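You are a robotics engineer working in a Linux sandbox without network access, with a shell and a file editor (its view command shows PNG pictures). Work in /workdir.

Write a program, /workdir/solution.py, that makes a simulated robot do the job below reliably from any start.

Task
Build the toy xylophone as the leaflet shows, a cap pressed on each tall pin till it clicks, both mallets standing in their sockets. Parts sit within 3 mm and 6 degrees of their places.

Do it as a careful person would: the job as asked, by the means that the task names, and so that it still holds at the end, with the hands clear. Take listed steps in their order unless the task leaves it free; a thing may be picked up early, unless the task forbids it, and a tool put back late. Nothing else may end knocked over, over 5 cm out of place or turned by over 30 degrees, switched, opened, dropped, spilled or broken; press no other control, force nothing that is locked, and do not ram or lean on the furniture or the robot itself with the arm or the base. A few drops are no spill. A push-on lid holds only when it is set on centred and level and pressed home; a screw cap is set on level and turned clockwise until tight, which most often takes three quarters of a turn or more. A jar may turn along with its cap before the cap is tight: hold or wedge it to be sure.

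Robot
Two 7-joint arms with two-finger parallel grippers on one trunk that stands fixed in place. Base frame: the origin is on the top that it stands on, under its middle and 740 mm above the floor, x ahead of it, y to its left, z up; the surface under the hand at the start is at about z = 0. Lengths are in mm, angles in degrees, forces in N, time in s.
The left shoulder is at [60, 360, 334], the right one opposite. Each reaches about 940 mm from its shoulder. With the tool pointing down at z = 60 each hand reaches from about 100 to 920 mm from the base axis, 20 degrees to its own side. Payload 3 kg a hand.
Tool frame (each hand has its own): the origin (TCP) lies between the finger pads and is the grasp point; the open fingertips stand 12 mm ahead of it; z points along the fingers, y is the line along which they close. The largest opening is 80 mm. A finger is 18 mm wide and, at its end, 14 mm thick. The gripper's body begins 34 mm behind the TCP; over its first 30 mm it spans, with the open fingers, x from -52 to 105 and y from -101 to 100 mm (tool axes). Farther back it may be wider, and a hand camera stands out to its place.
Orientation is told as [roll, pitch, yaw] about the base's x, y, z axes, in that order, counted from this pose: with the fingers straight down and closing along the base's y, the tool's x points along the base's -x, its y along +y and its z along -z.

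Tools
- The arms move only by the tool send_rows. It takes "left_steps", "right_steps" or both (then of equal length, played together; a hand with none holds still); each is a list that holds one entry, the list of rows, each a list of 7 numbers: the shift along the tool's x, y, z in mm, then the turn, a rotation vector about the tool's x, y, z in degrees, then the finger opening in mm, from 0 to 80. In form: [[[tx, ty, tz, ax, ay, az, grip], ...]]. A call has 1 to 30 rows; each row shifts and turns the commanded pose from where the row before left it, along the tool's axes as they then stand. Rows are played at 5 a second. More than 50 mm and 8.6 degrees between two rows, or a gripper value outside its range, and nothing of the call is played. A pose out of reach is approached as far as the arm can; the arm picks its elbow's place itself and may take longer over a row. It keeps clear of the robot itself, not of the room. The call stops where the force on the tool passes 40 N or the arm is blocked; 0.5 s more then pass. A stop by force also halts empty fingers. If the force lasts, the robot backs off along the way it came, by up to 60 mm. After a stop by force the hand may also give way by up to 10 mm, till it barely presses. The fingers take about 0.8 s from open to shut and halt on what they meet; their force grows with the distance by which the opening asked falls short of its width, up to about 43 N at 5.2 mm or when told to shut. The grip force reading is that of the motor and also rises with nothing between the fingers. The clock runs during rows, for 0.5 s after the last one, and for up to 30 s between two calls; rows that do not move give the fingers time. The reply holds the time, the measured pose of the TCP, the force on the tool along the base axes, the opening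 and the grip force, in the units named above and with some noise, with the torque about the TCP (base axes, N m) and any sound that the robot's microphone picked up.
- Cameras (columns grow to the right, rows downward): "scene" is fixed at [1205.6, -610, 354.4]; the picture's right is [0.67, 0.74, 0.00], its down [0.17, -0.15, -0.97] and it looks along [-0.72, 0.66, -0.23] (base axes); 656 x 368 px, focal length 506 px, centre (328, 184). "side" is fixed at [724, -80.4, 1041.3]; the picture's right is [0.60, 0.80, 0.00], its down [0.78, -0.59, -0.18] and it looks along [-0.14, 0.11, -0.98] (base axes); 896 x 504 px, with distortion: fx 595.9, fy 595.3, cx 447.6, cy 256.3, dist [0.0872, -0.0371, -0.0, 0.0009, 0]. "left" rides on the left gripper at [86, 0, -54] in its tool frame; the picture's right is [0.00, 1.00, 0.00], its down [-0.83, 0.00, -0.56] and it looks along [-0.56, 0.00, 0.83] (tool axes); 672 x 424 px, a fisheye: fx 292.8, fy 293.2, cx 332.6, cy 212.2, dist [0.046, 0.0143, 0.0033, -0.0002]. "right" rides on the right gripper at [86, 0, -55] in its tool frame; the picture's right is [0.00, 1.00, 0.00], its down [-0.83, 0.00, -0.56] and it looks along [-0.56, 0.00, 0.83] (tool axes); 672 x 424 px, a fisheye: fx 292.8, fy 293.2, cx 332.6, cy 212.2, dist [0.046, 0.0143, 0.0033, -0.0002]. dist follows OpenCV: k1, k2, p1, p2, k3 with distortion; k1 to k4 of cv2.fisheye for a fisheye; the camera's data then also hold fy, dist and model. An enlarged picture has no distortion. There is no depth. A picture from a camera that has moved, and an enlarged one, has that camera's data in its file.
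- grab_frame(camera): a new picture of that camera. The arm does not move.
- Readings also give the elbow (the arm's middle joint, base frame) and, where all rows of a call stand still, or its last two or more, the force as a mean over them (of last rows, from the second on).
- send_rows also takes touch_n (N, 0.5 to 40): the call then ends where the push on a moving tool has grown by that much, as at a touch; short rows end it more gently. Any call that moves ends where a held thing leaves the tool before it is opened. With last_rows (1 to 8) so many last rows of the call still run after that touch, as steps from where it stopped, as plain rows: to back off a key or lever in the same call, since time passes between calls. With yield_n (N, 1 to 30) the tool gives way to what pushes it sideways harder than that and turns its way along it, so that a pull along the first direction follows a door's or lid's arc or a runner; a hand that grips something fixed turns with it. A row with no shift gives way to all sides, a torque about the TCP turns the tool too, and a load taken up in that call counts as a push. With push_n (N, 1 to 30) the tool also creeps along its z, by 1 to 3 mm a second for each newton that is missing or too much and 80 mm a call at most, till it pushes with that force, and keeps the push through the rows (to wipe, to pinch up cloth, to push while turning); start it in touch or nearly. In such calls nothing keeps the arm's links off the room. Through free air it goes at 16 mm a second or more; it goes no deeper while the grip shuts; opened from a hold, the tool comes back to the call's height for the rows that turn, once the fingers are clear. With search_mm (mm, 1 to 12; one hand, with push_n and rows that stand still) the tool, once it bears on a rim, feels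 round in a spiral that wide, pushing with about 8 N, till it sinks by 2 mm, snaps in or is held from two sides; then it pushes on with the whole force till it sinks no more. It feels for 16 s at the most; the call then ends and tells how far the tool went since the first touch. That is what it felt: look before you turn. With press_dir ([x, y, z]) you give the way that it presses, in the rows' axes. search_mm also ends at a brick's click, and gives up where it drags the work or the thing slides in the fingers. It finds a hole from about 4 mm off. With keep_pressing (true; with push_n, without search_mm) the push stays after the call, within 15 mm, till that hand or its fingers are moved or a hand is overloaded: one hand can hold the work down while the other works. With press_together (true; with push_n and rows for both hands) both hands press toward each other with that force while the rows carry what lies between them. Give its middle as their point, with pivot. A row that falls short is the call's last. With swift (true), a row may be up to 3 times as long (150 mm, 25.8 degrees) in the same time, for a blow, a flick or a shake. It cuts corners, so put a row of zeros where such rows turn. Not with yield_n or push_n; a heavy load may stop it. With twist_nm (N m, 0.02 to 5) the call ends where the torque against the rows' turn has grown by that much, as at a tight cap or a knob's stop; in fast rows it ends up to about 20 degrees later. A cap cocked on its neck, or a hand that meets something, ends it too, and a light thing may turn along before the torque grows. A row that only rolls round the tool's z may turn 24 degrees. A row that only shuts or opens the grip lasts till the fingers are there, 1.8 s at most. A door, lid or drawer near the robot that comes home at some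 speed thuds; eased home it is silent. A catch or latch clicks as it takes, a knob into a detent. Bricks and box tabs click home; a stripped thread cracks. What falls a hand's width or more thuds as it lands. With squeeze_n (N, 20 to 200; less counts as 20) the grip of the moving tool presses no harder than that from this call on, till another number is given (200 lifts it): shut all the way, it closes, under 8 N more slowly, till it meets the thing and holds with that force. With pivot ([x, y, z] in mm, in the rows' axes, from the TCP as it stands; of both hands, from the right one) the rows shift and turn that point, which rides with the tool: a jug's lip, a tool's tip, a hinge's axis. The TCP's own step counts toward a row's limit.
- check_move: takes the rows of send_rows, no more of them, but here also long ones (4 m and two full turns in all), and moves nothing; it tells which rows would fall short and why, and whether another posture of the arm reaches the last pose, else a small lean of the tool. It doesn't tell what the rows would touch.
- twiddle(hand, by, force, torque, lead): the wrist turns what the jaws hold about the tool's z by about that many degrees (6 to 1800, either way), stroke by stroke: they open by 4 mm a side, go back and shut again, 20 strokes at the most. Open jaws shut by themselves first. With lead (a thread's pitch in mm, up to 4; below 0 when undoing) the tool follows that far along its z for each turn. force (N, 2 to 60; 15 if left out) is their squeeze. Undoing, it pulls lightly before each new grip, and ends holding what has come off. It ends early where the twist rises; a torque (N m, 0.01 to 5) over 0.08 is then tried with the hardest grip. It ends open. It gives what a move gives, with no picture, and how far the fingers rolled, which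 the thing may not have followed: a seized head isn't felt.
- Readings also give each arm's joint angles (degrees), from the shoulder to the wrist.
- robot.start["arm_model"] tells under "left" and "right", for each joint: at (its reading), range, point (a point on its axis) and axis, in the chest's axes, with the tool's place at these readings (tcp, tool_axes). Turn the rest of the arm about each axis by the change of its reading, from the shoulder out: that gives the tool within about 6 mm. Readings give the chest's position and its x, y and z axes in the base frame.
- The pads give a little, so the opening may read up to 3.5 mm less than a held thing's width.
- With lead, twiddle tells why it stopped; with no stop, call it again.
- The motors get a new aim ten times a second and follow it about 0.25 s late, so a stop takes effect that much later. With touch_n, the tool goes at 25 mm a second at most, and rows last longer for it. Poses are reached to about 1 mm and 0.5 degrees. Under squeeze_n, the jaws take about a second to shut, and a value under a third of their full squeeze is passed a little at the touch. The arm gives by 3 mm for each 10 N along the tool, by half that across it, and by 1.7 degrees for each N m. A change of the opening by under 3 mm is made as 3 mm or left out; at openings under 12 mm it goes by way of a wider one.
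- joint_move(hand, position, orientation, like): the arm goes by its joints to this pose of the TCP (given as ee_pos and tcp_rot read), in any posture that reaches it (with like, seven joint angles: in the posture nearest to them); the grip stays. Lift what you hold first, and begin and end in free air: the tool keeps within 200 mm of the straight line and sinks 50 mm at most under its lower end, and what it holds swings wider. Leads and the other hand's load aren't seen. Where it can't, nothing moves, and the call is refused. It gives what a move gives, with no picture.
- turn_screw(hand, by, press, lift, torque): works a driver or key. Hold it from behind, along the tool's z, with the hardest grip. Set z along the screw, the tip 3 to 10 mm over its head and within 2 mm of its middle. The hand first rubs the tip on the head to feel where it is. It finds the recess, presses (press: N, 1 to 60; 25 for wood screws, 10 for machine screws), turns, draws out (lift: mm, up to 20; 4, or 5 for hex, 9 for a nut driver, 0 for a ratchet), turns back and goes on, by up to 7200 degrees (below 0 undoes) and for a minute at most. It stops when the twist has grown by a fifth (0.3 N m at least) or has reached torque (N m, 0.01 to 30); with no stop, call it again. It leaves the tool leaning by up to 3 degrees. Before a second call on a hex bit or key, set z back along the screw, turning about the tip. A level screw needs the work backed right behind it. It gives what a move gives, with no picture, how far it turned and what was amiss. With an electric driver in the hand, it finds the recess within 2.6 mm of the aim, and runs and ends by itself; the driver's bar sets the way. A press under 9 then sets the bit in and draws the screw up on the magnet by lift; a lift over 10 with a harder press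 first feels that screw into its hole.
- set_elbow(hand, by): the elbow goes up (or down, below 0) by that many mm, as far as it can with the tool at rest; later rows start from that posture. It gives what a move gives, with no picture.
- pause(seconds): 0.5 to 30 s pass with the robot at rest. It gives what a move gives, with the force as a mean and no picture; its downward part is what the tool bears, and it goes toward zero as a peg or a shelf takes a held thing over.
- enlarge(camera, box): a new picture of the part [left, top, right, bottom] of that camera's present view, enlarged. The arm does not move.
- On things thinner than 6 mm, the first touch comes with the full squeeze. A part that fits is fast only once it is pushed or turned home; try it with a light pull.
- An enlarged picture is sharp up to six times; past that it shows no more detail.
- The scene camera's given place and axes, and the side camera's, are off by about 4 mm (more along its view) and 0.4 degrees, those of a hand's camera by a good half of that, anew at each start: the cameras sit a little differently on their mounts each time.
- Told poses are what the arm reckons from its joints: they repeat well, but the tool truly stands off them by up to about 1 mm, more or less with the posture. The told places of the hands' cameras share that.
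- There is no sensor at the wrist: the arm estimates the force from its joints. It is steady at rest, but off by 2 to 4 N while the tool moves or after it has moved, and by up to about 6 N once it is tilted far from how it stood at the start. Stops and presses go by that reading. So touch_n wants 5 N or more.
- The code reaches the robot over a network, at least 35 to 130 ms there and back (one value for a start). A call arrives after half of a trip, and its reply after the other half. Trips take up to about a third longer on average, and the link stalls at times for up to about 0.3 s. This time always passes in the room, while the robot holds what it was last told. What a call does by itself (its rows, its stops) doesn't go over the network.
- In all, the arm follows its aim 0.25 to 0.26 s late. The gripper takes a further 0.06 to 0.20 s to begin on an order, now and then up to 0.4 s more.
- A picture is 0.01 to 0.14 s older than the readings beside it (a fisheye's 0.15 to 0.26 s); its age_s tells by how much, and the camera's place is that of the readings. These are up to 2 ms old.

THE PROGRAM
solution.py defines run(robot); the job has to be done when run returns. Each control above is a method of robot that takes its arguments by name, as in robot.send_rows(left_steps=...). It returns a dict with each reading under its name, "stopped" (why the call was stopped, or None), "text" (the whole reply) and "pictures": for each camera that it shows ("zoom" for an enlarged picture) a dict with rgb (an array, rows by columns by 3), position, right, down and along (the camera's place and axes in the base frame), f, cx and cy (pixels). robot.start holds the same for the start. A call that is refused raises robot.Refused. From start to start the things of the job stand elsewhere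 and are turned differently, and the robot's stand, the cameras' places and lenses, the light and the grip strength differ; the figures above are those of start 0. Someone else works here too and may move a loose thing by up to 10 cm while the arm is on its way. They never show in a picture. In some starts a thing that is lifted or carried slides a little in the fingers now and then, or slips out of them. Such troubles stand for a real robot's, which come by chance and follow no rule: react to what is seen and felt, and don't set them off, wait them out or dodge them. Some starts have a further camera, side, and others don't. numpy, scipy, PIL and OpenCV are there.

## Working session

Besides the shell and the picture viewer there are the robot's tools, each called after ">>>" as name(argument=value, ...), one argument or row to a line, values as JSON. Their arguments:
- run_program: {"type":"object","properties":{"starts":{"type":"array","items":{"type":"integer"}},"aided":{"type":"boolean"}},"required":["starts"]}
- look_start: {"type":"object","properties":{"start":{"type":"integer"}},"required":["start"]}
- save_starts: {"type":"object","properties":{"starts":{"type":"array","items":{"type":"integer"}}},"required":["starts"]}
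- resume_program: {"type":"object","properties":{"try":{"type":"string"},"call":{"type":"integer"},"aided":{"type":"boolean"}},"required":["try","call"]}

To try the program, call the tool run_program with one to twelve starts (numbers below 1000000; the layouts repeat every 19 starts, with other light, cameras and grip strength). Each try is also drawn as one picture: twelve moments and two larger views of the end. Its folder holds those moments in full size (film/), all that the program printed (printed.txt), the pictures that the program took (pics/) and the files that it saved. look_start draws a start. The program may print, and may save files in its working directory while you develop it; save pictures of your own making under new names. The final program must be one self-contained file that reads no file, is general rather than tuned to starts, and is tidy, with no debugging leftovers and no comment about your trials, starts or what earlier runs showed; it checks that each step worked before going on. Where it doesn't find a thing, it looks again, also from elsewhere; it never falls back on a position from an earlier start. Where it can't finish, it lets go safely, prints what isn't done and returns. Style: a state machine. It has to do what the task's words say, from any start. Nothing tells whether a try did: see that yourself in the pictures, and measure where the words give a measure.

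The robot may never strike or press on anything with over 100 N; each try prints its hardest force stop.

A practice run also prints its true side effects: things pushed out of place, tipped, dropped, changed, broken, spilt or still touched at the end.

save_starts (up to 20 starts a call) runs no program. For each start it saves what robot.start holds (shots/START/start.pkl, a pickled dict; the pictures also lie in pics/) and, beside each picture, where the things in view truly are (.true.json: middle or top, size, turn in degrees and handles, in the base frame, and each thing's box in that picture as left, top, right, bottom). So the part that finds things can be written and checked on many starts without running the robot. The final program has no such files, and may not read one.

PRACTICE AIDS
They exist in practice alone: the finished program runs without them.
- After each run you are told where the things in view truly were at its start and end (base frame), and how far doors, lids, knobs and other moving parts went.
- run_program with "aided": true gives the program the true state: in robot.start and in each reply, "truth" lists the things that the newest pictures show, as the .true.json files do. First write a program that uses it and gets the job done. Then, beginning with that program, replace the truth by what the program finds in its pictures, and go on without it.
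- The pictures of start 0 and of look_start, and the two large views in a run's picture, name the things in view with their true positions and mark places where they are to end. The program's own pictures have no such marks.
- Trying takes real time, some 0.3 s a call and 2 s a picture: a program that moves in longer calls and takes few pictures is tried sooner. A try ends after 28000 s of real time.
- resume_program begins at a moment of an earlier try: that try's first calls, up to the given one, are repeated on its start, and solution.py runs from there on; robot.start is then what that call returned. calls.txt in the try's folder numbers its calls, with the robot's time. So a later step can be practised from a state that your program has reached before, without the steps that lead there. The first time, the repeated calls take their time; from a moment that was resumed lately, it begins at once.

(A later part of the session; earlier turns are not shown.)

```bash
    """Origin in the middle of the ball, x along the stick."""
    name, width = "mallet", 2 * STICK_RADIUS
    ball = Solid(lathe(*[(BALL_RADIUS * np.sin(t), BALL_RADIUS * np.cos(t)) for t in steps(0, np.pi, 0.13)], sides=48), "red")
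    stick = Solid(lathe((STICK_RADIUS, BALL_RADIUS), (STICK_RADIUS, STICK_END - 1.5), (STICK_RADIUS - 1.5, STICK_END))
                  @ turn(y=90).T, "plain")
    solids = [ball, stick]
    cloud = np.vstack([ball.points[::11], lathe(*[(STICK_RADIUS, x) for x in steps(16, STICK_END, 8)], sides=8) @ turn(y=90).T])
    marks = lathe((5.0, 5.0), sides=4)
    by_ball = Pose((-2, 0, 0), turn(y=90))

    def grips(self):
        return [(tool_over(along, -7.5, yaw, pitch), ((along - 65) / 12) ** 2 + (pitch / 7) ** 2)
                for along in (65, 55, 78, 40, 100, 120) for pitch in (0, -10, 10, -20, 20) for yaw in (180, 0)]

    def lying(self, x, y, yaw):
        return upright(x, y, BALL_RADIUS, yaw).nudged(ry=MALLET_SLOPE)

    def find(self, view, plan, covers):
        found = []
        for pose in plan.matches([("red", [disc(12)], 1.0), ("red", [disc(27), disc(21)], -2.0)], [0], 0.5, 30)[:4]:
            ball = fit([view], [self.ball], upright(*pose.p[:2], BALL_RADIUS, 0), (9, 9, 0, 0, 0, 0), (6, 3, 1.5), covers)
            if ball.quality > 0.65 and ball.length > 30:
                start = self.lying(*ball.pose.p[:2], self.stick_heading(view, ball.pose.p, covers))
                found.append(Mallet(fit([view], self.solids, start, (2, 2, 0, 0, 0, 3), (2.5, 1.5, 1), covers).pose))
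        return found

    def stick_heading(self, view, ball, covers):
        """The direction from a ball in which two long edges run, a stick's width apart, with lit wood between them."""
        yaws, grid = np.arange(0, 360, 1.5), box(steps(25, STICK_END - 5, 3), np.arange(-10, 11), (0,))
        pixels = view.pixels(np.array([self.lying(*ball[:2], yaw)(grid) for yaw in yaws]))
        rgb = sample(view.rgb, pixels).reshape(len(yaws), -1, 21, 3)
        seen = sample(view.without(covers), pixels, cv2.INTER_NEAREST).reshape(rgb.shape[:3]).min(2)
        core = rgb[:, :, 7:14].mean(2)
        shade = np.log(rgb.sum(-1) + 20) * (seen * (likeness(core, "wood") + likeness(core, "yellow")))[..., None]
        score = 0
        for stretch in np.array_split(shade, 3, axis=1):
            slope = np.abs(np.median(stretch[..., 2:] - stretch[..., :-2], axis=1))
            lit = np.median(stretch[..., 8:13].mean(-1) - stretch[..., [1, 2, 18, 19]].mean(-1), axis=1)
            score = score + (slope[:, :7].max(1) * slope[:, -7:].max(1)) ** 0.25 * np.clip(1 + 3 * lit, 0.3, 1.3)
        return yaws[score.argmax()]


@dataclass(eq=False)
class Step:
    """One part of the leaflet and its seat in the frame's axes."""
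    part: Part
    seat: Pose
    words: str
    done: bool = False
    troubles: int = 0


def leaflet_steps():
    bars = [Step(Bar(c), upright(pin_place(c)[0], 0, ON_RAILS, 90), f"the {c} bar on its pins") for c in BARS]
    caps = [Step(Cap(), Pose((*pin_place(c), CAP_SEAT)), f"a cap on the {c} bar's tall pin") for c in BARS]
    mallets = [Step(Mallet(), Pose((*socket, PLATE_TOP + STICK_END), turn(y=90)), f"a mallet in socket {number}")
               for number, socket in enumerate(SOCKETS, 1)]
    return bars + caps + mallets


E
cat > src/e_scene.py <<'E'
# ---------------------------------------------------------------- what is known of the table


class Scene:
    """The frame, the leaflet's stand and the parts, as last seen."""

    def __init__(self):
        self.steps, self.loose = leaflet_steps(), []
        self.frame = self.leaflet = None
        self.frame_cloud, self.leaflet_cloud = frame_cloud(), leaflet_cloud(12)
        self.trodden = np.zeros((0, 2))

    def seated(self, kind=Part):
        return [step for step in self.steps if step.done and isinstance(step.part, kind)]

    def seated_solids(self, kind):
        """In the frame's axes."""
        return [solid.at(step.seat) for step in self.seated(kind) for solid in step.part.solids if solid.look != "hole"]

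    def covers(self, kind=Part):
        """What may hide other things: the leaflet and the seated parts of a kind."""
        leaflet = [leaflet_solid().at(self.leaflet)] if self.leaflet else []
        return leaflet + [solid.at(self.frame) for solid in self.seated_solids(kind)]

    def obstacles(self, without=None):
        clouds = [part.pose(part.cloud) for part in self.loose if part is not without]
        if self.leaflet:
            clouds.append(self.leaflet(self.leaflet_cloud))
        if self.frame:
            clouds += [self.frame(self.frame_cloud), *((self.frame @ s.seat)(s.part.cloud) for s in self.seated())]
        return np.vstack([np.zeros((0, 3)), *clouds])

    def on_table(self, points):
        """Whether points lie within the part of the table on which things have been seen."""
        hull = cv2.convexHull(self.trodden.astype(np.float32))
        return all(cv2.pointPolygonTest(hull, (float(x), float(y)), False) >= 0 for x, y in points[:, :2])

    def note_table(self):
        clouds = [part.pose(part.cloud) for part in self.loose if not isinstance(part, Cap)] + [self.frame(self.frame_cloud)]
        self.trodden = np.vstack([self.trodden, *(cloud[:, :2] for cloud in clouds)])

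    def frame_solids(self, fine):
        bars = {step.part.colour for step in self.seated(Bar)}
        capped = len(self.seated(Cap))
        solids = rail_solids() + [bore_solid(n) for n in range(len(self.seated(Mallet)), len(SOCKETS))]
        if fine:
            solids += [pin for n, c in enumerate(BARS) for pin in pin_solids(c, c in bars)[n < capped:]]
        return solids + self.seated_solids(Bar)

    def find_frame(self, view, centre, half):
        """The best fit of the frame, with what it carries by now, anywhere in a square."""
        bars = [(s.look, [s.points[[1, 3, 7, 5], :2]], 1 / len(BARS)) for s in self.seated_solids(Bar)]
        rails = [solid.points[[1, 3, 7, 5], :2] for solid in rail_solids()]
        beside = [rail + (0, side * 17) for rail in rails for side in (-1, 1)]
        ends = [rectangle(x - 8, x + 8, -50, 50) for x in (-158, 158)]
        patches = [("felt", rails, 1.0), ("felt", beside, -0.8), ("felt", ends, -0.3), *bars]
        covers = self.covers(())
        matches = Plan(view, centre, half, 170, RAIL_TOP + 4 * bool(bars), 3.0, covers).matches(patches, range(0, 360, 3), 0.25, 100)
        best = best_fit(fit([view], self.frame_solids(False), upright(*pose.p[:2], 0, pose.yaw + flip), ON_TABLE,
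                            (8, 5, 3, 2), covers) for pose in matches[:2] for flip in (0, 180))
        return best if best and best.quality > 0.55 and best.length > 400 else None

    def track_frame(self, views, covers=()):
        """Measures the frame near where it was. Returns whether it is still there."""
        covers = [*covers, *self.covers((Cap, Mallet))]
        rough = fit(views, self.frame_solids(False), self.frame, ON_TABLE, (5, 3, 1.5), covers)
        fine = fit(views, self.frame_solids(True), rough.pose, (3, 3, 0, 0, 0, 2), (1.2, 0.8), covers)
        if fine.support < 0.5 or fine.length < 150:
            return False
        self.frame = fine.pose
        return True

    @staticmethod
    def find_leaflet(view, centre, half):
        side = LEAFLET_WIDTH / 2
        front, ends = rectangle(3, 20, -side, side), [rectangle(-12, 0, y - 15, y + 15) for y in (-side - 20, side + 20)]
        patches = [("grey", [rectangle(-25, -2, -side, side)], 1.0), ("wood", [front], 0.5), ("grey", [front], -0.5),
                   ("grey", ends, -0.4)]
        matches = Plan(view, centre, half, 100, 0.0, 5.0).matches(patches, range(0, 360, 3), 0.7, 60)
        best = best_fit(fit([view], [leaflet_solid()], pose, (40, 40, 0, 0, 0, 10), (30, 20, 10, 5, 3))
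                        for pose in matches[:3] if pose.inverse(view.camera.p)[0] > 0)
        return best if best and best.quality > 0.45 and best.fill > 0.8 else None

    def scan(self, view, centre, half, covers=()):
        """Brings the list of loose parts up to date for a square of the table."""
        covers = [*covers, *self.covers()]
        mask, cell = view.without(covers), 2.0 if half < 200 else 2.5
        self.loose = [part for part in self.loose if not self.is_gone(part, view, mask)]
        plan = Plan(view, centre, half, 85, BAR_HEIGHT, cell, covers)
        wanted = {step.part.name: step.part for step in self.steps if not step.done}
        for kind in wanted.values():
            if isinstance(kind, Mallet):
                covers += [s for part in self.loose if part.name == "red bar" for s in part.covers()]
                plan = Plan(view, centre, half, 30, BALL_RADIUS, cell, covers)
            for new in kind.find(view, plan, covers):
                apart = np.inf if isinstance(new, Bar) else 15
                self.loose = [old for old in self.loose if not (old.like(new) and old.pose.distance(new.pose) < apart)] + [new]

    @staticmethod
    def is_gone(part, view, mask):
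        """Whether the picture shows the part's place and nothing of the part there."""
        marks = part.pose(part.marks)
        if not view.sees(marks, mask).all() or part.pose.distance(view.camera) > 450:
            return False
        look = part.solids[0].look
        return likeness(sample(view.rgb, view.pixels(marks)[None]), "grey" if look == "white" else look).mean() < 0.1


E
cat > src/f_arm.py <<'E'
# ---------------------------------------------------------------- the arms

UPPER_ARM, FOREARM, WRIST_OFFSET, WRIST_BACK = 326.6, 392.8, 88.0, 207.0
ROW_SHIFT, ROW_TURN, MOST_ROWS = 40.0, 8.0, 30
CLOSE_UP = [186, 80, 486, 380]


class Trouble(Exception):
    """Something did not go as meant; the state machine recovers and tries again."""


class Arm:
    """One arm with its hand and camera. Every move starts from the pose that was last measured."""

    def __init__(self, robot, name, report):
        self.robot, self.name, self.report = robot, name, report
        self.side = 1 if name == "left" else -1
        self.shoulder = np.add(robot.start["chest position"], robot.start["arm_model"][name]["point"][0])
        self.park = pointing_down(380, 620 * self.side, 450, 30 * self.side)
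        self.mount, self.heard = Pose(), []
        self.part = self.grip = None
        self.read(robot.start)
        self.asked = float(np.clip(self.opening, 0, 80))

    def read(self, reply):
        spin = Rotation.from_euler("xyz", reply[f"{self.name}_tcp_rot"], degrees=True).as_matrix()
        self.pose = Pose(reply[f"{self.name}_ee_pos"], spin @ DOWN)
        self.opening, self.elbow = reply[f"{self.name}_grip_width"], np.array(reply[f"{self.name}_elbow"])

    def held_pose(self):
        return self.pose @ self.grip.inverse

    def posture(self, tool):
        """Elbow, wrist and the last joint's angle for a tool pose, with the elbow up."""
        z, outward = tool.R[:, 2], unit((tool.p - self.shoulder) * (1, 1, 0))
        forearm = outward
        for _ in range(3):
            offset = unit(forearm - z * (forearm @ z))
            wrist = tool.p - WRIST_BACK * z - WRIST_OFFSET * offset
            reach, line = np.linalg.norm(wrist - self.shoulder), unit(wrist - self.shoulder)
            along = (UPPER_ARM ** 2 - FOREARM ** 2 + reach ** 2) / (2 * reach)
            elbow = self.shoulder + along * line + np.sqrt(max(UPPER_ARM ** 2 - along ** 2, 0)) * unit(UP - line * line[2])
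            forearm = unit(wrist - elbow) + 0.4 * outward
        return elbow, wrist, wrap(self.side * heading(-offset @ tool.R) + 45) - 45

    def path(self, start, goal, via=(), spacing=ROW_SHIFT):
        """Poses a row apart, through the points `via`, turning the way round that the last joint allows."""
        axis = np.cross(start.R[:, 2], goal.R[:, 2])
        swing = unit(axis) * angle_between(start.R[:, 2], goal.R[:, 2])
        twist = heading(((turn(*swing) @ start.R).T @ goal.R)[:, 0])
        sweep = wrap(heading(goal.p - self.shoulder) - heading(start.p - self.shoulder))
        meant = -sweep - self.side * (self.posture(goal)[2] - self.posture(start)[2])
        twist += 360 * round((meant - twist) / 360)
        corners = np.array([start.p, *via, goal.p])
        ends = np.cumsum([0, *np.linalg.norm(np.diff(corners, axis=0), axis=1) + 1e-6])
        count = int(np.ceil(max(ends[-1] / spacing, (abs(twist) + np.linalg.norm(swing)) / ROW_TURN)))
        return [Pose([np.interp(t * ends[-1], ends, c) for c in corners.T], turn(*swing * t) @ start.R @ turn(z=twist * t))
                for t in np.linspace(0, 1, count + 1)]

    @staticmethod
    def rows(path, opening):
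        moves = [a.inverse @ b for a, b in zip(path, path[1:])]
        return [[*map(float, move.p), *map(float, turn_of(move.R)), float(opening)] for move in moves]

    def can_follow(self, path, opening):
        """Asks the robot whether it reaches every pose of a path without meeting itself."""
        path = [path[i] for i in np.unique(np.linspace(0, len(path) - 1, MOST_ROWS).round().astype(int))]
        reply = self.robot.check_move(**{f"{self.name}_steps": [self.rows(path, opening)]})
        return "fall short" not in reply["text"]

    def send(self, rows, **options):
        """Plays rows and returns why they were stopped, if they were."""
        for first in range(0, len(rows), MOST_ROWS):
            reply = self.robot.send_rows(**{f"{self.name}_steps": [rows[first:first + MOST_ROWS]]}, **options)
            self.report(reply)
            self.heard += [line for line in reply["text"].splitlines() if line.startswith("heard")]
            if self.part and self.opening < 0.6 * self.part.width:
                raise Trouble(f"the {self.part.name} is no longer in the {self.name} hand")
            if reply["stopped"]:
                return reply["stopped"]
        return None

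    def rest(self, count):
        return [[0.0] * 6 + [self.asked]] * count

    def follow(self, path, rest=1):
        stopped = self.send(self.rows(path, self.asked) + self.rest(rest))
        if stopped:
            raise Trouble(stopped)

    def move(self, goal, spacing=ROW_SHIFT):
        self.follow(self.path(self.pose, goal, spacing=spacing))

    def settle(self, goal):
        """Comes down on a pose in shrinking steps, each of which corrects the one before."""
        for above in (4.0, 1.5):
            if self.pose.p[2] > goal.p[2] + above:
                self.move(goal.raised(above), 12)
        for _ in range(4):
            self.move(goal, 12)
            error = goal.inverse @ self.pose
            if np.abs(error.p[:2]).max() < 0.35 and np.abs(turn_of(error.R)).max() < 0.3:
                return
        if self.pose.distance(goal) > 2.5:
            raise Trouble("the hand does not get to its place")

    def feel(self, goal, force):
        """Goes slowly to a pose unless it touches something. Returns the distance that is left."""
        self.send(self.rows(self.path(self.pose, goal, spacing=3), self.asked), touch_n=force)
        return float((goal.p - self.pose.p) @ self.pose.R[:, 2])

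    def press(self, force, **options):
        self.send(self.rest(5), push_n=force, press_dir=[float(v) for v in -UP @ self.pose.R], **options)

    def set_fingers(self, opening):
        self.asked = float(opening)
        self.send(self.rest(2))

    def let_go(self, opening):
        self.part = self.grip = None
        self.set_fingers(opening)

    def raise_elbow(self):
        if np.linalg.norm(self.elbow - self.posture(self.pose)[0]) > 50:
            self.report(self.robot.set_elbow(hand=self.name, by=150))

    def look(self):
        return View(self.robot.grab_frame(camera=self.name)["pictures"][self.name], self.pose, self.opening, self.mount)

    def look_closely(self):
        reply = self.robot.enlarge(camera=self.name, box=CLOSE_UP)
        return View(reply["pictures"]["zoom"], self.pose, self.opening, self.mount)


E
cat > src/g_plan.py <<'E'
# ---------------------------------------------------------------- planning

RELAY_COST = 14.0


def box_gap(points, boxes):
    """The least distance of any point from any box; below 0 if one lies inside."""
    low, high = np.array(boxes, float).transpose(2, 0, 1)
    near = points[((points > low.min(0) - 30) & (points < high.max(0) + 30)).all(1)]
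    outside = np.maximum(low - near[:, None], near[:, None] - high)
    gaps = np.linalg.norm(np.maximum(outside, 0), axis=-1) + np.minimum(outside.max(-1), 0)
    return float(gaps.min(initial=30))


def line_gap(points, a, b):
    along = np.clip((points - a) @ (b - a) / ((b - a) @ (b - a)), 0, 1)
    return float(np.linalg.norm(points - a - along[:, None] * (b - a), axis=1).min(initial=500))


def lowest(tool, boxes):
    ranges = np.array(boxes, float) * tool.R[2][:, None]
    return float(tool.p[2] + ranges.min(2).sum(1).min())


def shortfall(value, wanted, unit_size):
    return (max(wanted - value, 0) / unit_size) ** 2


@dataclass
class Reach:
    """A way to put a hand somewhere, and how much speaks against it."""
    cost: float
    arm: Arm
    tool: Pose
    opening: float
    part: Part = None
    grip: Pose = None


class Planner:
    """Weighs tool poses and paths against the things on the table and the reach of the arms."""

    def __init__(self, scene, arms):
        self.scene, self.arms = scene, arms
        bases = [lathe(*[(80, z) for z in steps(20, 380, 30)], centre=arm.shoulder) for arm in arms]
        self.trunk = np.vstack([*bases, lathe(*[(55, z) for z in steps(10, 105, 20)])])
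        self.refresh()

    def refresh(self, without=None):
        self.points = self.scene.obstacles(without)
        self.tall = self.points[self.points[:, 2] > 80]

    def gaps(self, arm, tool, opening):
        """The room around the fingers, the hand and the links behind it."""
        local, fingers = tool.inverse(self.points), finger_boxes(opening)
        elbow, wrist, _ = arm.posture(tool)
        flange, back = tool((0, 0, -130)), tool((0, 0, -240))
        links = min(line_gap(self.tall, a, b) - radius for a, b, radius in ((flange, back, 55), (back, wrist, 60), (wrist, elbow, 70)))
        return (min(box_gap(local, fingers), lowest(tool, fingers) + 3),
                min(box_gap(local, HAND_BOXES), lowest(tool, HAND_BOXES)), min(links, wrist[2] - 60))

    def strain(self, arm, tool):
        """What speaks against a pose from the arm's side alone."""
        _, wrist, roll = arm.posture(tool)
        reach, off_centre = np.linalg.norm(wrist - arm.shoulder), abs(roll + 45)
        if not 215 < reach < 697 or off_centre > 148:
            return np.inf
        return (shortfall(-reach, -640, 15) + shortfall(reach, 270, 20) + shortfall(-off_centre, -110, 15)
                + shortfall(box_gap(tool.inverse(self.trunk), HAND_BOXES), 30, 10))

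    def cost(self, arm, tool, opening):
        strain = self.strain(arm, tool)
        if strain == np.inf:
            return strain
        fingers, hand, links = self.gaps(arm, tool, opening)
        if fingers < -1 or hand < -5 or links < 0:
            return np.inf
        return strain + shortfall(fingers, 2.5, 0.7) + shortfall(hand, 8, 2) + shortfall(links, 30, 8)

    def jaws(self, part, tool):
        """The opening, and the shift along it, that leave the most room on both sides of both fingertips."""
        local = tool.inverse(self.points)
        local = local[(np.abs(local) < 60).all(1)]
        choices = [(play, 0.0) for play in (6, 4, 2.5, 1.5)] + [(play + 2, side * 2) for play in (2.5, 1.5) for side in (-1, 1)]

        def room(choice):
            play, shift = choice
            return min(box_gap(local - (0, shift, 0), finger_boxes(part.width + 2 * play)), play - abs(shift)) + 0.01 * play

        play, shift = max(choices, key=room)
        return part.width + 2 * play, shift, play - abs(shift)

    def seating(self, arm, step, grip):
        """The ways in which an arm can bring a part that it holds by `grip` to its seat, best first."""
        seat, part, ways = self.scene.frame @ step.seat, step.part, []
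        if isinstance(part, Bar):
            targets = [(seat.nudged(rz=yaw).nudged(rx=roll), (roll / 2.5) ** 2) for yaw in (0, 180) for roll in (0, -2, 2, -4, 4)]
            targets = [(t.raised(ON_RAILS + BAR_HEIGHT / 2 + 0.8 - fingertip_height(t @ grip)), c) for t, c in targets]
        else:
            axis = "rz" if isinstance(part, Cap) else "rx"
            targets = [(seat.nudged(**{axis: yaw}), 0.0) for yaw in range(0, 360, 15)]
        opening = (2 * BALL_RADIUS if isinstance(part, Mallet) else part.width) + 8
        for target, effort in targets:
            tool = target @ grip
            effort += abs(arm.posture(tool)[2] - arm.posture(arm.pose)[2]) / 200
            ways.append(Reach(effort + self.cost(arm, tool, opening), arm, tool, opening, part, grip))
        return sorted((way for way in ways if way.cost < np.inf), key=lambda way: way.cost)

    def other(self, arm):
        return self.arms[arm is self.arms[0]]

    def onward_cost(self, arm, step, grip):
        """What speaks against seating a part without setting it down in between."""
        lean = angle_between(grip.R[:, 2], -UP)
        if isinstance(step.part, Mallet):
            fit_to_pass = grip.R[0, 0] > 0 and 50 < grip.p[0] < 90
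            ways = self.seating(self.other(arm), step, Mallet.by_ball) if fit_to_pass else []
        elif isinstance(step.part, Cap):
            ways = self.seating(arm, step, grip) if lean < 7 and grip.p[2] < 15 else []
        else:
            ways = self.seating(arm, step, grip) if lean < 16 and abs(grip.p[0]) < 32 and fingertip_height(grip) > -4.5 else []
        return ways[0].cost if ways else np.inf

    def pickups(self, step, parts, direct=False):
        """Yields the ways to pick up one of these parts, best first, counting what it takes to seat it afterwards."""
        self.refresh()
        ideal = min(self.onward_cost(arm, step, step.part.grips()[0][0]) for arm in self.arms)
        ways = []
        for part in parts:
            self.refresh(part)
            for grip, effort in part.grips():
                tool = part.pose @ grip
                arms = [arm for arm in self.arms if self.strain(arm, tool) < np.inf]
                if arms:
                    opening, shift, play = self.jaws(part, tool)
                    tool = tool.nudged(y=shift)
                for arm in arms:
                    cost = effort + self.cost(arm, tool, opening) + shortfall(play, 2.5, 0.7) + arm.pose.distance(tool) / 400
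                    cost += abs(arm.posture(tool)[2] - arm.posture(arm.pose)[2]) / 200
                    if cost < np.inf:
                        ways.append((cost, len(ways), False, Reach(cost, arm, tool, opening, part, grip)))
        heapq.heapify(ways)
        while ways:
            cost, number, counted, way = heapq.heappop(ways)
            if counted:
                yield way
                continue
            self.refresh(way.part)
            onward = self.onward_cost(way.arm, step, way.grip) - min(ideal, 1e3)
            way.cost += onward if direct else min(onward, RELAY_COST)
            if way.cost < np.inf:
                heapq.heappush(ways, (way.cost, number, True, way))

    def set_downs(self, arm, step):
        """Yields free places on the table for the held part from which it can be taken straight to its seat."""
        self.refresh()
        part, ways = arm.part, []
        things = cKDTree(self.points[self.points[:, 2] < 80, :2])
        outline_points = part.cloud[::3]
        low, high = self.scene.trodden.min(0), self.scene.trodden.max(0)
        for x, y, yaw in itertools.product(steps(low[0], high[0], 20), steps(low[1], high[1], 20), range(0, 360, 30)):
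            pose = part.lying(x, y, yaw)
            room = things.query((x, y))[0] > 20 and things.query(pose(outline_points)[:, :2])[0].min()
            if room > 12 and self.scene.on_table(pose(outline_points[[0, -1]])):
                tool = pose @ arm.grip
                strain = self.strain(arm, tool) + min(self.strain(self.other(arm), tool.nudged(rz=r)) for r in (0, 180)).clip(0, 20)
                ways.append(Reach(strain + shortfall(room, 35, 8) + arm.pose.distance(tool) / 200, arm, tool, part.width + 10, part))
        spares = []
        for way in sorted(ways, key=lambda way: way.cost)[:40]:
            self.refresh()
            if self.cost(arm, way.tool, way.opening) < 15:
                trial = copy.copy(part)
                trial.pose = way.tool @ arm.grip.inverse
                onward = next(self.pickups(step, [trial], direct=True), None) if len(spares) < 8 else None
                if onward and onward.cost < RELAY_COST:
                    yield way
                else:
                    spares.append(way)
        yield from spares

    def hand_overs(self, giver):
        """Poses of a mallet between the two hands, best first."""
        self.refresh()
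        along, ways = unit((0, giver.side, -1)), []
        for x, y, z in itertools.product((460, 520, 580), (-150, -50, 50, 150), (205, 260, 330)):
            mallet = Pose((x, y, z), axes(along, (0, giver.side, 1)))
            taking = self.taking(mallet)
            cost = self.cost(giver, mallet @ giver.grip, 30) + self.cost(self.other(giver), taking, 45) + z / 40
            room = np.linalg.norm(self.points - mallet((STICK_END, 0, 0)), axis=1).min()
            ways.append((cost + shortfall(room, 70, 10) + abs(x - 520) / 100 + abs(y - 50 * giver.side) / 200, len(ways), mallet))
        return [mallet for cost, _, mallet in sorted(ways) if cost < np.inf]

    @staticmethod
    def taking(mallet):
        """The tool pose that takes a mallet by its ball, the camera on the robot's side."""
        return Pose(mallet(Mallet.by_ball.p), axes((-1, 0, 0), mallet.R[:, 0]))

    def room(self, arm, tool):
        """The least gap around a travelling hand and what it holds."""
        fingers, hand, links = self.gaps(arm, tool, max(arm.opening, arm.asked))
        if not arm.part:
            return min(fingers, hand, links)
        pose = tool @ arm.grip.inverse
        extents = [list(zip(s.points.min(0), s.points.max(0))) for s in arm.part.solids]
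        return min(fingers, hand, links, box_gap(pose.inverse(self.points), extents), lowest(pose, extents))

    def routes(self, arm, goal):
        """Yields clear paths to a pose, the plainest first."""
        self.refresh()
        start = arm.pose
        needed = min(12.0, self.room(arm, start) - 1, self.room(arm, goal) - 1)
        aside = self.scene.leaflet.R[:, 0] if self.scene.leaflet else np.array([1.0, 0, 0])
        low, top = sorted((start.p[2], goal.p[2]))
        for height, detour in itertools.product((None, top, max(top, low + 120), max(top, 340)), (0, 80, 160, 280)):
            a, b = (pose if height is None else pose.raised(height - pose.p[2]) for pose in (start, goal))
            path = arm.path(a, b, [(a.p + b.p) / 2 + detour * aside])
            if height is not None:
                path = arm.path(start, a) + path + arm.path(b, goal)
            within = all(215 < np.linalg.norm(arm.posture(pose)[1] - arm.shoulder) < 705 for pose in path[1:])
            if within and all(self.room(arm, pose) >= needed for pose in path):
                yield path


E
cat > src/h_builder.py <<'E'
# ---------------------------------------------------------------- the state machine

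WORK_AREA = (400.0, 0.0), 440.0
OUTLOOKS = [("left", (430, 270, 400, -90)), ("right", (450, -290, 400, 90)), ("right", (560, -60, 380, 150)),
            ("left", (560, 120, 380, -150)), ("left", (480, 100, 380, 0)), ("right", (480, -150, 380, 0)),
            ("left", (450, 100, 380, 60)), ("right", (450, -200, 380, -70))]
HOVER, LOW_LOOK, WIDE = 85.0, 28.0, 50.0
MOST_TROUBLES = 10


class Builder:
    """Each state is a method that does its work and returns the next state, or None at the end."""

    def __init__(self, robot):
        self.arms = [Arm(robot, name, self.take_readings) for name in ("left", "right")]
        self.scene = Scene()
        self.planner = Planner(self.scene, self.arms)
        self.step = self.way = self.last_seen = None
        self.arm = self.arms[0]
        self.troubles = self.inspections = 0

    def run(self):
        state = self.survey
        while state:
            try:
                state = state()
            except Trouble as trouble:
                state = self.after(trouble)
        for step in self.scene.steps:
            if not step.done:
                print("Not done:", step.words)

    # ---- helpers

    def take_readings(self, reply):
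        for arm in self.arms:
            arm.read(reply)

    def route(self, arm, goal, then=()):
        """A clear path to `goal` from which the poses `then` can be reached as well, or None."""
        onward = [pose for a, b in zip([goal, *then], then) for pose in arm.path(a, b)[1:]]
        for path in itertools.islice(self.planner.routes(arm, goal), 3):
            if arm.can_follow(path + onward, arm.asked):
                return path
            if onward and arm.can_follow(path, arm.asked):
                break
        return None

    def travel(self, arm, goal, then=()):
        """Takes a hand to a pose. Returns False, without moving, if there is no way."""
        path = self.route(arm, goal, then)
        if path:
            arm.follow(path)
            arm.raise_elbow()
            if arm.pose.distance(goal) > 4:
                arm.move(goal)
        return bool(path)

    def engage(self, arm):
        """Makes `arm` the working arm and moves the other out of its way."""
        self.arm, other = arm, self.planner.other(arm)
        if other.pose.distance(other.park) > 20 and not self.travel(other, other.park):
            raise Trouble(f"the {other.name} arm finds no way to stand aside")

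    def outlooks(self):
        """Yields views of the whole table from one place after another."""
        for name, place in OUTLOOKS:
            self.engage(next(arm for arm in self.arms if arm.name == name))
            self.arm.asked = 80.0
            if self.travel(self.arm, pointing_down(*place)):
                yield self.arm.look()

    def views_of(self, point, heights=(130, 190, 130, 190)):
        """Yields views of a place on the table by the working arm, from several sides."""
        arm = self.arm
        outward = (np.asarray(point) - arm.shoulder) * (1, 1, 0)
        spot = arm.shoulder + unit(outward) * np.clip(np.linalg.norm(outward), 380, 640)
        turns = (-75, -25, 25, 75) if arm.side * heading(outward) < 0 else (75, 25, -25, -75)
        for height, by in zip(heights, turns):
            for more in (0, 60, 160):
                if self.travel(arm, pointing_down(*spot[:2], height + more, heading(outward) + by - 15 * arm.side)):
                    yield arm.look()
                    break

    def candidates(self):
        return [part for part in self.scene.loose if part.like(self.step.part)]

    def held_covers(self, arm):
        return [solid.at(arm.held_pose()) for solid in arm.part.solids if solid.look != "hole"] if arm.part else []

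    def measure_grip(self, arm):
        """Sees how the part sits between the fingers now."""
        part, view, pose = arm.part, arm.look_closely(), arm.held_pose()
        if isinstance(part, Mallet):
            starts = [Pose(pose.p, arm.pose.nudged(ry=lean).R @ arm.pose.R.T @ pose.R) for lean in (0, -4, 4, -9, 9, -15, 15)]
            fits = [fit([view], part.solids, start, (1, 1, 1, 0, 4, 4), (5, 3, 1.5, 0.8)) for start in starts]
        else:
            pose = Pose(pose.p, axes(arm.pose.R[:, 0], pose.R[:, 2])) if isinstance(part, Cap) else pose
            fits = [fit([view], part.solids, pose, part.in_hand, (2.5, 1.5, 0.8, 0.5))]
            if fits[0].support < 0.75:
                fits += [fit([view], part.solids, pose.nudged(x=shift, ry=lean), (8, 0.5, 4, 0.5, 8, 0.5)[:5] + part.in_hand[5:],
                             (5, 3, 1.5, 0.8, 0.5)) for shift in (-6, 0, 6) for lean in (-14, 0, 14)]
        best = max(fits, key=lambda f: f.support + 0.03 * (f is fits[0]))
        if best.support > 0.4:
            arm.grip = best.pose.inverse @ arm.pose
        return best.support > 0.4

    def measure_frame(self, arm):
        """Measures the frame from where the hand is; if it is not where it was, looks for it from higher up."""
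        view = arm.look()
        if self.scene.track_frame([view], self.held_covers(arm)):
            return view
        for view in self.views_of(self.scene.frame.p, (260,) * 4):
            found = self.scene.find_frame(view, self.scene.frame.p, 160)
            if found:
                self.scene.frame = found.pose
                break
        raise Trouble("the frame is not where it was")

    def retreat(self, arm, by):
        arm.move(arm.pose.raised(min(by, 15)), 8)
        arm.move(arm.pose.raised(by - 15))

    # ---- states: getting to know the table

    def survey(self):
        """Finds the leaflet's stand and the frame."""
        for arm in self.arms:
            arm.move(arm.pose.raised(400 - arm.pose.p[2]))
        views, leaflets, frames = [], [], []
        for view in self.outlooks():
            views.append(view)
            leaflets += filter(None, [self.scene.find_leaflet(view, *WORK_AREA)])
            self.scene.leaflet = best_fit(leaflets).pose if leaflets else None
            frames += filter(None, [self.scene.find_frame(view, *WORK_AREA)])
            if len(views) >= 3 and leaflets and frames:
                break
        if not frames:
            print("The frame is nowhere to be seen.")
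            return self.finish
        self.scene.frame = best_fit(frames).pose
        self.scene.scan(views[0], *WORK_AREA)
        self.scene.note_table()
        self.overviews = views
        return self.calibrate

    def calibrate(self):
        """Learns where each camera truly sits on its hand from views of the frame."""
        scene = self.scene
        for arm in sorted(self.arms, key=lambda arm: arm is not self.arm):
            self.engage(arm)
            views = list(self.views_of(scene.frame.p))
            found = best_fit(filter(None, (scene.find_frame(view, scene.frame.p, 120) for view in views[-1:])))
            frame = found.pose if found else scene.frame
            for fine, spans in ((False, (6, 4, 2.5)), (True, (1.5, 1, 0.8))):
                result = fit(views, scene.frame_solids(fine), frame, ON_TABLE, spans, scene.covers(), (3, 3, 4, 0.15, 0.15, 0.15))
                frame, arm.mount = result.pose, arm.mount @ result.mount
                for view in views:
                    view.camera = view.camera @ result.mount
            if result.support < 0.6 or len(views) < 3:
                arm.mount = Pose()
                raise Trouble(f"the {arm.name} camera's views of the frame do not agree")
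            scene.frame = frame
            if scene.leaflet:
                near = fit(views, [leaflet_solid()], scene.leaflet, (10, 3, 0, 0, 0, 2), (12, 6, 3, 2))
                scene.leaflet = near.pose if near.quality > 0.6 and near.length > 200 else scene.leaflet
        return self.choose

    # ---- states: fetching a part

    def choose(self):
        """Takes the next step of the leaflet and brings a hand over a part for it."""
        self.step = next((s for s in self.scene.steps if not s.done), None)
        if not self.step:
            return self.inspect
        if not self.candidates():
            return self.search
        for self.way in itertools.islice(self.planner.pickups(self.step, self.candidates()), 60):
            self.engage(self.way.arm)
            self.arm.asked = WIDE
            if self.travel(self.arm, self.way.tool.raised(HOVER), [self.way.tool]):
                return self.aim
        self.scene.loose = [part for part in self.scene.loose if not part.like(self.step.part)]
        raise Trouble(f"no hand gets at the {self.step.part.name}")

    def search(self):
        """Looks for a part that is not where it was: first nearby, then over the whole table."""
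        if self.last_seen is not None:
            self.arm.asked = 80.0
            for view in self.views_of(self.last_seen, (220,) * 4):
                self.scene.scan(view, self.last_seen, 220)
                if self.candidates():
                    return self.choose
        for view in self.outlooks():
            self.scene.scan(view, *WORK_AREA)
            if self.candidates():
                return self.choose
        print(f"No {self.step.part.name} is to be seen.")
        return self.finish

    def aim(self):
        """Looks at the part and its neighbours from above and settles on a grip."""
        self.last_seen = self.way.part.pose.p
        self.scene.scan(self.arm.look(), self.last_seen, 130)
        near = [part for part in self.candidates() if np.linalg.norm(part.pose.p - self.last_seen) < 15]
        if not near:
            raise Trouble(f"the {self.step.part.name} is not where it was")
        hover = self.arm.pose
        for way in itertools.islice(self.planner.pickups(self.step, near), 60):
            if way.arm is self.arm and self.travel(self.arm, way.tool.raised(HOVER), [way.tool]):
                self.way = way
                return self.grasp
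        raise Trouble(f"no grip on the {self.step.part.name} from {hover.p.round()}")

    def grasp(self):
        """Looks once more from just above the part, then takes it and lifts it."""
        arm, way, part = self.arm, self.way, self.way.part
        arm.asked = way.opening
        arm.move(way.tool.raised(LOW_LOOK), 20)
        freedom = {Bar: ON_TABLE, Cap: (9, 9, 0, 0, 0, 0), Mallet: (3, 3, 0, 0, 0, 2)}[type(part)]
        seen = fit([arm.look()], part.solids, part.pose, freedom, (3, 1.5, 1))
        if seen.quality < 0.45:
            self.retreat(arm, HOVER - LOW_LOOK)
            self.scene.scan(arm.look(), self.last_seen, 160)
            raise Trouble(f"the {part.name} is not between the fingers")
        tool, part.pose = seen.pose @ part.pose.inverse @ way.tool, seen.pose
        arm.settle(tool.raised(14))
        if arm.feel(tool, 7) > 2.5:
            raise Trouble(f"a finger touched something beside the {part.name}")
        arm.set_fingers(0)
        if abs(arm.opening - part.width + 1.3) > 2.2:
            arm.set_fingers(way.opening)
            raise Trouble(f"the fingers did not close on the {part.name}")
        grip = part.pose.inverse @ arm.pose
        arm.part, arm.grip = part, Pose(grip.p - grip.R[:, 1] * (grip.p @ grip.R[:, 1]), grip.R)
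        self.scene.loose.remove(part)
        self.retreat(arm, 70)
        return self.deliver

    def deliver(self):
        """Decides where the held part goes: to its seat, to the other hand, or on the table for a better grip."""
        arm, step = self.arm, self.step
        if isinstance(arm.part, Mallet) and angle_between(arm.grip.R[:, 2], (1, 0, 0)) < 45:
            return self.seat_mallet
        if not isinstance(arm.part, Mallet):
            self.measure_grip(arm)
        self.planner.refresh()
        ideal = min(self.planner.onward_cost(a, step, step.part.grips()[0][0]) for a in self.arms)
        cost = self.planner.onward_cost(arm, step, arm.grip)
        if cost == np.inf or cost > ideal + RELAY_COST + 5:
            return self.set_down
        return {Bar: self.seat_bar, Cap: self.seat_cap, Mallet: self.hand_over}[type(arm.part)]

    def set_down(self):
        """Lays the held part on a free place of the table."""
        arm, part = self.arm, self.arm.part
        for way in itertools.islice(self.planner.set_downs(arm, self.step), 12):
            if self.travel(arm, way.tool.raised(60), [way.tool]):
                arm.move(way.tool.raised(10), 15)
                arm.feel(way.tool, 6)
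                part.pose = way.tool @ arm.grip.inverse
                arm.let_go(way.opening)
                self.scene.loose.append(part)
                self.retreat(arm, HOVER)
                return self.choose
        raise Trouble(f"there is no place to set the {part.name} down")

    # ---- states: seating a part

    def line_up(self, lift):
        """Brings the held part `lift` above its seat, by what the camera shows of both. Returns the way in, or None."""
        arm, step = self.arm, self.step
        self.planner.refresh()
        for way in self.planner.seating(arm, step, arm.grip)[:12]:
            if self.travel(arm, way.tool.raised(lift + 10), [way.tool]):
                break
        else:
            return None
        self.last_seen = way.tool.p
        target = self.scene.frame.inverse @ way.tool @ arm.grip.inverse
        for _ in range(3):
            self.measure_grip(arm)
            self.measure_frame(arm)
            before, way.tool = way.tool, self.scene.frame @ target @ arm.grip
            if way.tool.distance(before) < 3 and angle_between(way.tool.R[:, 2], before.R[:, 2]) < 2:
                arm.settle(way.tool.raised(lift))
                return way
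            self.planner.refresh()
            if self.planner.cost(arm, way.tool, way.opening) == np.inf:
                break
            arm.move(way.tool.raised(lift + 10), 10)
        raise Trouble(f"the {arm.part.name} does not keep still over its seat")

    def seat_bar(self):
        """Threads the bar on its two pins and lets it slide down the last few mm, where the fingers have no room."""
        arm = self.arm
        lift = TALL_PIN_TOP + 2.5 - (RAIL_TOP + BAR_HEIGHT / 2 - fingertip_height(arm.grip) + 0.8)
        way = self.line_up(lift)
        if not way:
            return self.set_down
        arm.feel(way.tool, 8)
        if arm.held_pose().p[2] - BAR_HEIGHT / 2 > SHORT_PIN_TOP - 3.5:
            raise Trouble(f"the {arm.part.name} stands on a pin")
        arm.let_go(way.opening)
        self.retreat(arm, 60)
        return self.check_bar

    def bar_offsets(self, view, step):
        """How far each hole of a bar is from where it belongs, or None if the bar is not seen near its seat."""
        bar, seat = step.part, self.scene.frame @ step.seat
        starts = [seat, seat.raised(4), seat.nudged(z=3, ry=4), seat.nudged(z=3, ry=-4)]
        fits = [fit([view], bar.solids[:1], start, (3, 3, 3, 1, 3, 2), (3, 1.5, 1)) for start in starts]
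        best = max(fits, key=lambda f: f.support + 0.05 * (f is fits[0]))
        return best.pose(bar.holes) - seat(bar.holes) if best.quality > 0.5 else None

    def check_bar(self):
        """Sees whether the bar lies flat on both pins, and presses it down if it hangs on them."""
        arm, step = self.arm, self.step
        for _ in range(3):
            offsets = self.bar_offsets(self.measure_frame(arm), step)
            if offsets is None or np.abs(offsets[:, :2]).max() > 2.5:
                break
            if offsets[:, 2].max() < 1.8:
                step.done = True
                return self.choose
            top = (self.scene.frame @ step.seat)(step.part.holes[offsets[:, 2].argmax()] * (0.5, 0, 1))
            self.push_with_fingertips(top, offsets[:, 2].max(), 10)
        raise Trouble(f"the {step.part.name} does not lie on its pins")

    def push_with_fingertips(self, top, margin, force):
        arm = self.arm
        tool = Pose(top + FINGER_TIP * UP, axes(arm.pose.R[:, 0], -UP))
        arm.set_fingers(0)
        arm.settle(tool.raised(margin + 5))
        arm.feel(tool.raised(-1), 7)
        arm.press(force)
        self.retreat(arm, 65)
        arm.set_fingers(WIDE)

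    def seat_cap(self):
        """Puts the cap on its pin and presses till it clicks."""
        arm, step = self.arm, self.step
        way = self.line_up(TALL_PIN_TOP + 2.5 - (CAP_SEAT - CAP_HEIGHT / 2))
        if not way:
            return self.set_down
        arm.heard.clear()
        if arm.feel(way.tool, 8) > 5 and step.troubles:
            arm.press(10, search_mm=3)
        if arm.pose.p[2] - way.tool.p[2] > 5:
            raise Trouble("the cap stands on its pin's tip")
        for force in (18, 30):
            if not self.clicked():
                arm.press(force)
        arm.let_go(way.opening)
        self.retreat(arm, 60)
        return self.check_cap

    def clicked(self):
        return any("snap" in sound or "click" in sound for sound in self.arm.heard)

    def sees_seated(self, view, step):
        seat = self.scene.frame @ step.seat
        seen = fit([view], step.part.solids[:1], seat, (2, 2, 2, 0, 0, 0), (4, 2, 1))
        return seen.quality > 0.45 and seen.pose.distance(seat) < 6

    def check_cap(self):
        """Sees whether the cap stayed on its pin, and presses again if no click was heard."""
        arm, step = self.arm, self.step
        for force in (28, 35, None):
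            if not self.sees_seated(self.measure_frame(arm), step):
                raise Trouble("the cap is not on its pin")
            if self.clicked() or force is None:
                break
            self.push_with_fingertips(self.scene.frame(step.seat.p) + CAP_HEIGHT / 2 * UP, 5, force)
        if not self.clicked():
            print("No click was heard from", step.words)
        step.done = True
        return self.choose

    def hand_over(self):
        """One hand offers the mallet by its stick, the other takes it by the ball."""
        giver, taker, part = self.arm, self.planner.other(self.arm), self.arm.part
        for pose in self.planner.hand_overs(giver)[:8]:
            if self.travel(giver, pose @ giver.grip):
                break
        else:
            raise Trouble("the mallet cannot be offered")
        self.last_seen, taker.asked = pose.p, WIDE
        if not self.travel(taker, self.planner.taking(pose).nudged(z=-70)):
            raise Trouble("the other hand does not get to the mallet")
        for back in (25, 0):
            view, covers = taker.look_closely(), [solid.at(giver.pose) for solid in hand_solids(giver.opening)]
            pose = giver.held_pose()
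            ball = best_fit(fit([view], [part.ball], pose.nudged(x=x, z=z), (9, 1, 9, 0, 0, 0), (8, 4, 2, 1))
                            for x, z in ((0, 0), (0, -14), (0, 14), (-14, 0), (14, 0)))
            pinched = giver.pose((0, 0, 4.5))
            start = Pose(ball.pose.p, axes(pose.R[:, 1], pinched - ball.pose.p) @ axes((0, 1, 0), (1, 0, 0)).T)
            seen = fit([view], part.solids, start, (3, 1, 3, 0, 3, 0.5), (3, 1.5, 1), covers)
            if ball.quality < 0.5:
                raise Trouble("the mallet's ball is not seen")
            giver.grip = seen.pose.inverse @ giver.pose
            taker.move(self.planner.taking(seen.pose).nudged(z=-back), 12)
        taker.move(self.planner.taking(seen.pose), 12)
        taker.set_fingers(0)
        if abs(taker.opening - 2 * BALL_RADIUS + 2) > 3:
            taker.set_fingers(WIDE)
            taker.move(taker.pose.nudged(z=-70))
            raise Trouble("the fingers did not close on the ball")
        taker.part, taker.grip = part, giver.held_pose().inverse @ taker.pose
        self.arm = taker
        giver.let_go(30)
        giver.move(giver.pose.nudged(z=-25), 10)
        giver.move(giver.pose.nudged(z=-45).raised(20))
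        self.engage(taker)
        return self.seat_mallet

    def seat_mallet(self):
        """Lowers the mallet into its socket till it stands on the bottom."""
        arm = self.arm
        self.measure_grip(arm)
        way = self.line_up(SOCKET_TOP + 4 - PLATE_TOP)
        if not way:
            raise Trouble("the socket is out of reach")
        if arm.feel(way.tool.raised(-2), 7) > 15 and self.step.troubles:
            arm.press(8, search_mm=5)
        if arm.pose.p[2] - way.tool.p[2] > 6:
            raise Trouble("the mallet stands on its socket's rim")
        arm.let_go(way.opening + 6)
        self.retreat(arm, 70)
        return self.check_mallet

    def check_mallet(self):
        if not self.sees_seated(self.measure_frame(self.arm), self.step):
            raise Trouble("the mallet does not stand in its socket")
        self.step.done = True
        return self.choose

    # ---- states: trouble and the end

    def after(self, trouble):
        """Counts a trouble and chooses between trying again and giving up."""
        print("Trouble:", trouble)
        counter = self.step or self
        counter.troubles += 1
        if counter.troubles > MOST_TROUBLES + 3:
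            return None
        return self.finish if counter.troubles > MOST_TROUBLES else self.recover

    def recover(self):
        """Gets the hands into free air and takes up the work where it stands."""
        for arm in self.arms:
            if arm.part and arm.opening < 0.6 * arm.part.width:
                self.last_seen = arm.pose.p
                arm.let_go(WIDE)
            clear_height = 205 if isinstance(arm.part, Mallet) and arm.opening > 20 else 95
            if arm.pose.p[2] < clear_height - 15:
                self.retreat(arm, clear_height - arm.pose.p[2])
        if not self.step:
            return self.survey
        self.engage(self.arm)
        if self.arm.part:
            return self.deliver
        self.scene.scan(self.arm.look(), self.arm.pose.p, 160)
        return self.choose

    def inspect(self):
        """Looks over the finished xylophone from above."""
        return self.finish

    def finish(self):
        """Puts down whatever is still held and takes both hands away."""
        for arm in self.arms:
            arm.asked = arm.asked if arm.part else 80.0
            self.travel(arm, arm.park)
        return None


def run(robot):
    Builder(robot).run()
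E
sed -i 's/^import itertools$/import copy\nimport heapq\nimport itertools/; s/^from dataclasses import dataclass, field/from dataclasses import dataclass/; s/^from scipy.spatial.transform import Rotation/from scipy.spatial import cKDTree\nfrom scipy.spatial.transform import Rotation/' src/a_geometry.py
rm src/d_find.py
cat > dev/trace.py <<'E'


# ======== dev tracing (not part of the final program)
import time as _time, pickle as _pickle, traceback as _tb, sys as _sys
_LOG=open('trace.txt','w');_S={'t':0,'n':0,'truth':[]}
def _log(*a): print(*a,file=_LOG,flush=True)
def _f(p): return '%s y%.1f t%.1f'%(np.round(p.p,1).tolist(),p.yaw,min(angle_between(p.R[:,2],UP),angle_between(p.R[:,2],-UP)))
class _Robot:
    def __init__(s,r): s._r=r;s.start=r.start;s.Refused=r.Refused
    def __getattr__(s,name):
        def call(**k):
            rep=getattr(s._r,name)(**k);_S['n']+=1;_S['t']=rep.get('t',_S['t'])
            if rep.get('truth'): _S['truth']=rep['truth']
            h='left' if 'left_steps' in k or k.get('hand')=='left' else 'right'
            opts={a:b for a,b in k.items() if 'steps' not in a and a!='press_dir'}
            if name in('send_rows','set_elbow','joint_move'):
                _log('  #%d %s %s %d %s ->'%(_S['n'],name[:4],h[0],len(k.get(h+'_steps',[[]])[0]),opts or ''),rep[h+'_ee_pos'],rep[h+'_tcp_rot'],'w',rep[h+'_grip_width'],'F',rep[h+'_force'],'q',[round(q) for q in rep[h+'_joint angles']],(rep['stopped'] or '')[:110],[l for l in rep['text'].splitlines() if l.startswith('heard')] or '')
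            elif name=='check_move':
                if 'fall short' in rep['text']: _log('  #%d check'%_S['n'],rep['text'][:200].replace('\n',' '))
            else: _log('  #%d'%_S['n'],name,k.get('camera'))
            return rep
        return call
_fit=fit
def fit(views,solids,pose,*a,**k):
    r=_fit(views,solids,pose,*a,**k);who=_sys._getframe(1).f_code.co_qualname
    if 'find' not in who:
        d=pose.inverse@r.pose
        _log('    fit',who.split('.')[1] if '.' in who else who,_f(r.pose),'d',np.round(d.p,2).tolist(),np.round(turn_of(d.R),1).tolist(),'n%d s%.2f f%.2f'%(r.length,r.support,r.fill),*(['mount',r.mount.p.round(2),turn_of(r.mount.R).round(2)] if r.mount.p.any() else []))
    return r
def _wrap(name):
    f=getattr(Builder,name)
    def g(self):
        _log('STATE',name,self.step.words if self.step else '',self.arm.name,'t=%.0f'%_S['t'],'cpu=%.0f'%_time.process_time())
        try: nxt=f(self)
        except Trouble as e: _log('TROUBLE',e);raise
        if name in('choose','aim') and self.way: _log('    way',self.way.arm.name,'cost %.1f'%self.way.cost,_f(self.way.tool),'open',self.way.opening,'grip',_f(self.way.grip))
        if name in('survey','calibrate'): _log('    frame',self.scene.frame and _f(self.scene.frame),'leaflet',self.scene.leaflet and _f(self.scene.leaflet),[(p.name,p.pose.p[:2].round().tolist()) for p in self.scene.loose])
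        return nxt
    setattr(Builder,name,g)
for _n in 'survey calibrate choose search aim grasp deliver set_down seat_bar check_bar seat_cap check_cap hand_over seat_mallet check_mallet recover inspect finish'.split(): _wrap(_n)
def run(robot):
    t=_time.time();b=Builder(_Robot(robot))
    try: b.run()
    except Exception: _log(_tb.format_exc());raise
    finally: _log('END real %.0f cpu %.0f'%(_time.time()-t,_time.process_time()),'done',sum(s.done for s in b.scene.steps),'troubles',sum(s.troubles for s in b.scene.steps))
E
cat > dev/mk.sh <<'E'
#!/bin/bash
cd /workdir; cat src/*.py > dev/main.py
if [ "$1" = final ]; then cp dev/main.py solution.py; else cat dev/main.py dev/trace.py > solution.py; fi
python3 -c "import sys;sys.path.insert(0,'dev');import main"
E
dev/mk.sh; wc -l dev/main.py
```

```text
1543 dev/main.py
```

>>> run_program(
  starts=[0],
)

```text
start 0: the program ran to its end; ended at 390 s after 382 calls; force stops 0; side effects: none; picture: runs/014_start0/film.png
truly, at the start (base frame, mm): xylophone frame middle [539.0, -184.0, 26.0], turned -153.0 degrees; red xylophone bar middle [450.0, 190.0, 5.0], turned -90.0 degrees; orange xylophone bar middle [450.0, 150.0, 5.0], turned -90.0 degrees; yellow xylophone bar middle [460.0, 110.0, 5.0], turned -90.0 degrees; green xylophone bar middle [460.0, 70.0, 5.0], turned -90.0 degrees; teal xylophone bar middle [618.0, 283.0, 5.0], turned -88.0 degrees; blue xylophone bar middle [605.0, 230.0, 5.0], turned -90.0 degrees; purple xylophone bar middle [605.0, 190.0, 5.0], turned -90.0 degrees; pink xylophone bar middle [585.0, 150.0, 5.0], turned -90.0 degrees; xylophone mallet middle [451.0, 230.0, 10.0], turned -90.0 degrees; xylophone mallet middle [437.0, 289.0, 10.0],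 turned -96.0 degrees; pin cap middle [650.0, 65.0, 8.0], turned -160.0 degrees; pin cap middle [665.0, -2.0, 8.0], turned -17.0 degrees; pin cap middle [575.0, -5.0, 8.0], turned -44.0 degrees; pin cap middle [561.0, 76.0, 8.0], turned -152.0 degrees; pin cap middle [600.0, 51.0, 8.0], turned 104.0 degrees
truly, at the end (base frame, mm): xylophone frame middle [538.0, -184.0, 26.0], turned -153.0 degrees; red xylophone bar middle [653.0, -125.0, 35.0], turned 27.0 degrees; orange xylophone bar middle [621.0, -141.0, 35.0], turned -153.0 degrees; yellow xylophone bar middle [587.0, -158.0, 35.0], turned -152.0 degrees; green xylophone bar middle [460.0, 70.0, 5.0], turned -90.0 degrees; teal xylophone bar middle [618.0, 283.0, 5.0], turned -88.0 degrees; blue xylophone bar middle [605.0, 230.0, 5.0], turned -90.0 degrees; purple xylophone bar middle [605.0, 190.0, 5.0], turned -90.0 degrees; pink xylophone bar middle [585.0, 150.0, 5.0], turned -90.0 degrees; xylophone mallet middle [451.0, 230.0, 10.0], turned -90.0 degrees; xylophone mallet middle [437.0, 289.0, 10.0], turned -96.0 degrees; pin cap middle [650.0, 65.0, 8.0], turned -160.0 degrees; pin cap middle [665.0, -2.0, 8.0], turned -17.0 degrees; pin cap middle [575.0, -5.0, 8.0], turned -44.0 degrees; pin cap middle [561.0, 76.0, 8.0], turned -152.0 degrees; pin cap middle [600.0, 51.0, 8.0], turned 104.0 degrees
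Trouble: the red bar stands on a pin
Trouble: the red bar stands on a pin
Trouble: the red bar stands on a pin
Trouble: the red bar stands on a pin
Trouble: the red bar stands on a pin
Trouble: the yellow bar does not lie on its pins
Trouble: the yellow bar is not between the fingers
Trouble: the yellow bar is not between the fingers
Trouble: the yellow bar is not between the fingers
Trouble: the yellow bar is not between the fingers
Trouble: the yellow bar is not between the fingers
Trouble: the yellow bar is not between the fingers
Trouble: the yellow bar is not between the fingers
Trouble: the yellow bar is not between the fingers
Trouble: the yellow bar is not between the fingers
Trouble: the yellow bar is not between the fingers
Not done: the yellow bar on its pins
Not done: the green bar on its pins
Not done: the teal bar on its pins
Not done: the blue bar on its pins
Not done: the purple bar on its pins
Not done: the pink bar on its pins
Not done: a cap on the red bar's tall pin
Not done: a cap on the orange bar's tall pin
Not done: a cap on the yellow bar's tall pin
Not done: a cap on the green bar's tall pin
Not done: a cap on the teal bar's tall pin
Not done: a cap on the blue bar's tall pin
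Not done: a cap on the purple bar's tall pin
Not done: a cap on the pink bar's tall pin
Not done: a mallet in socket 1
Not done: a mallet in socket 2
```

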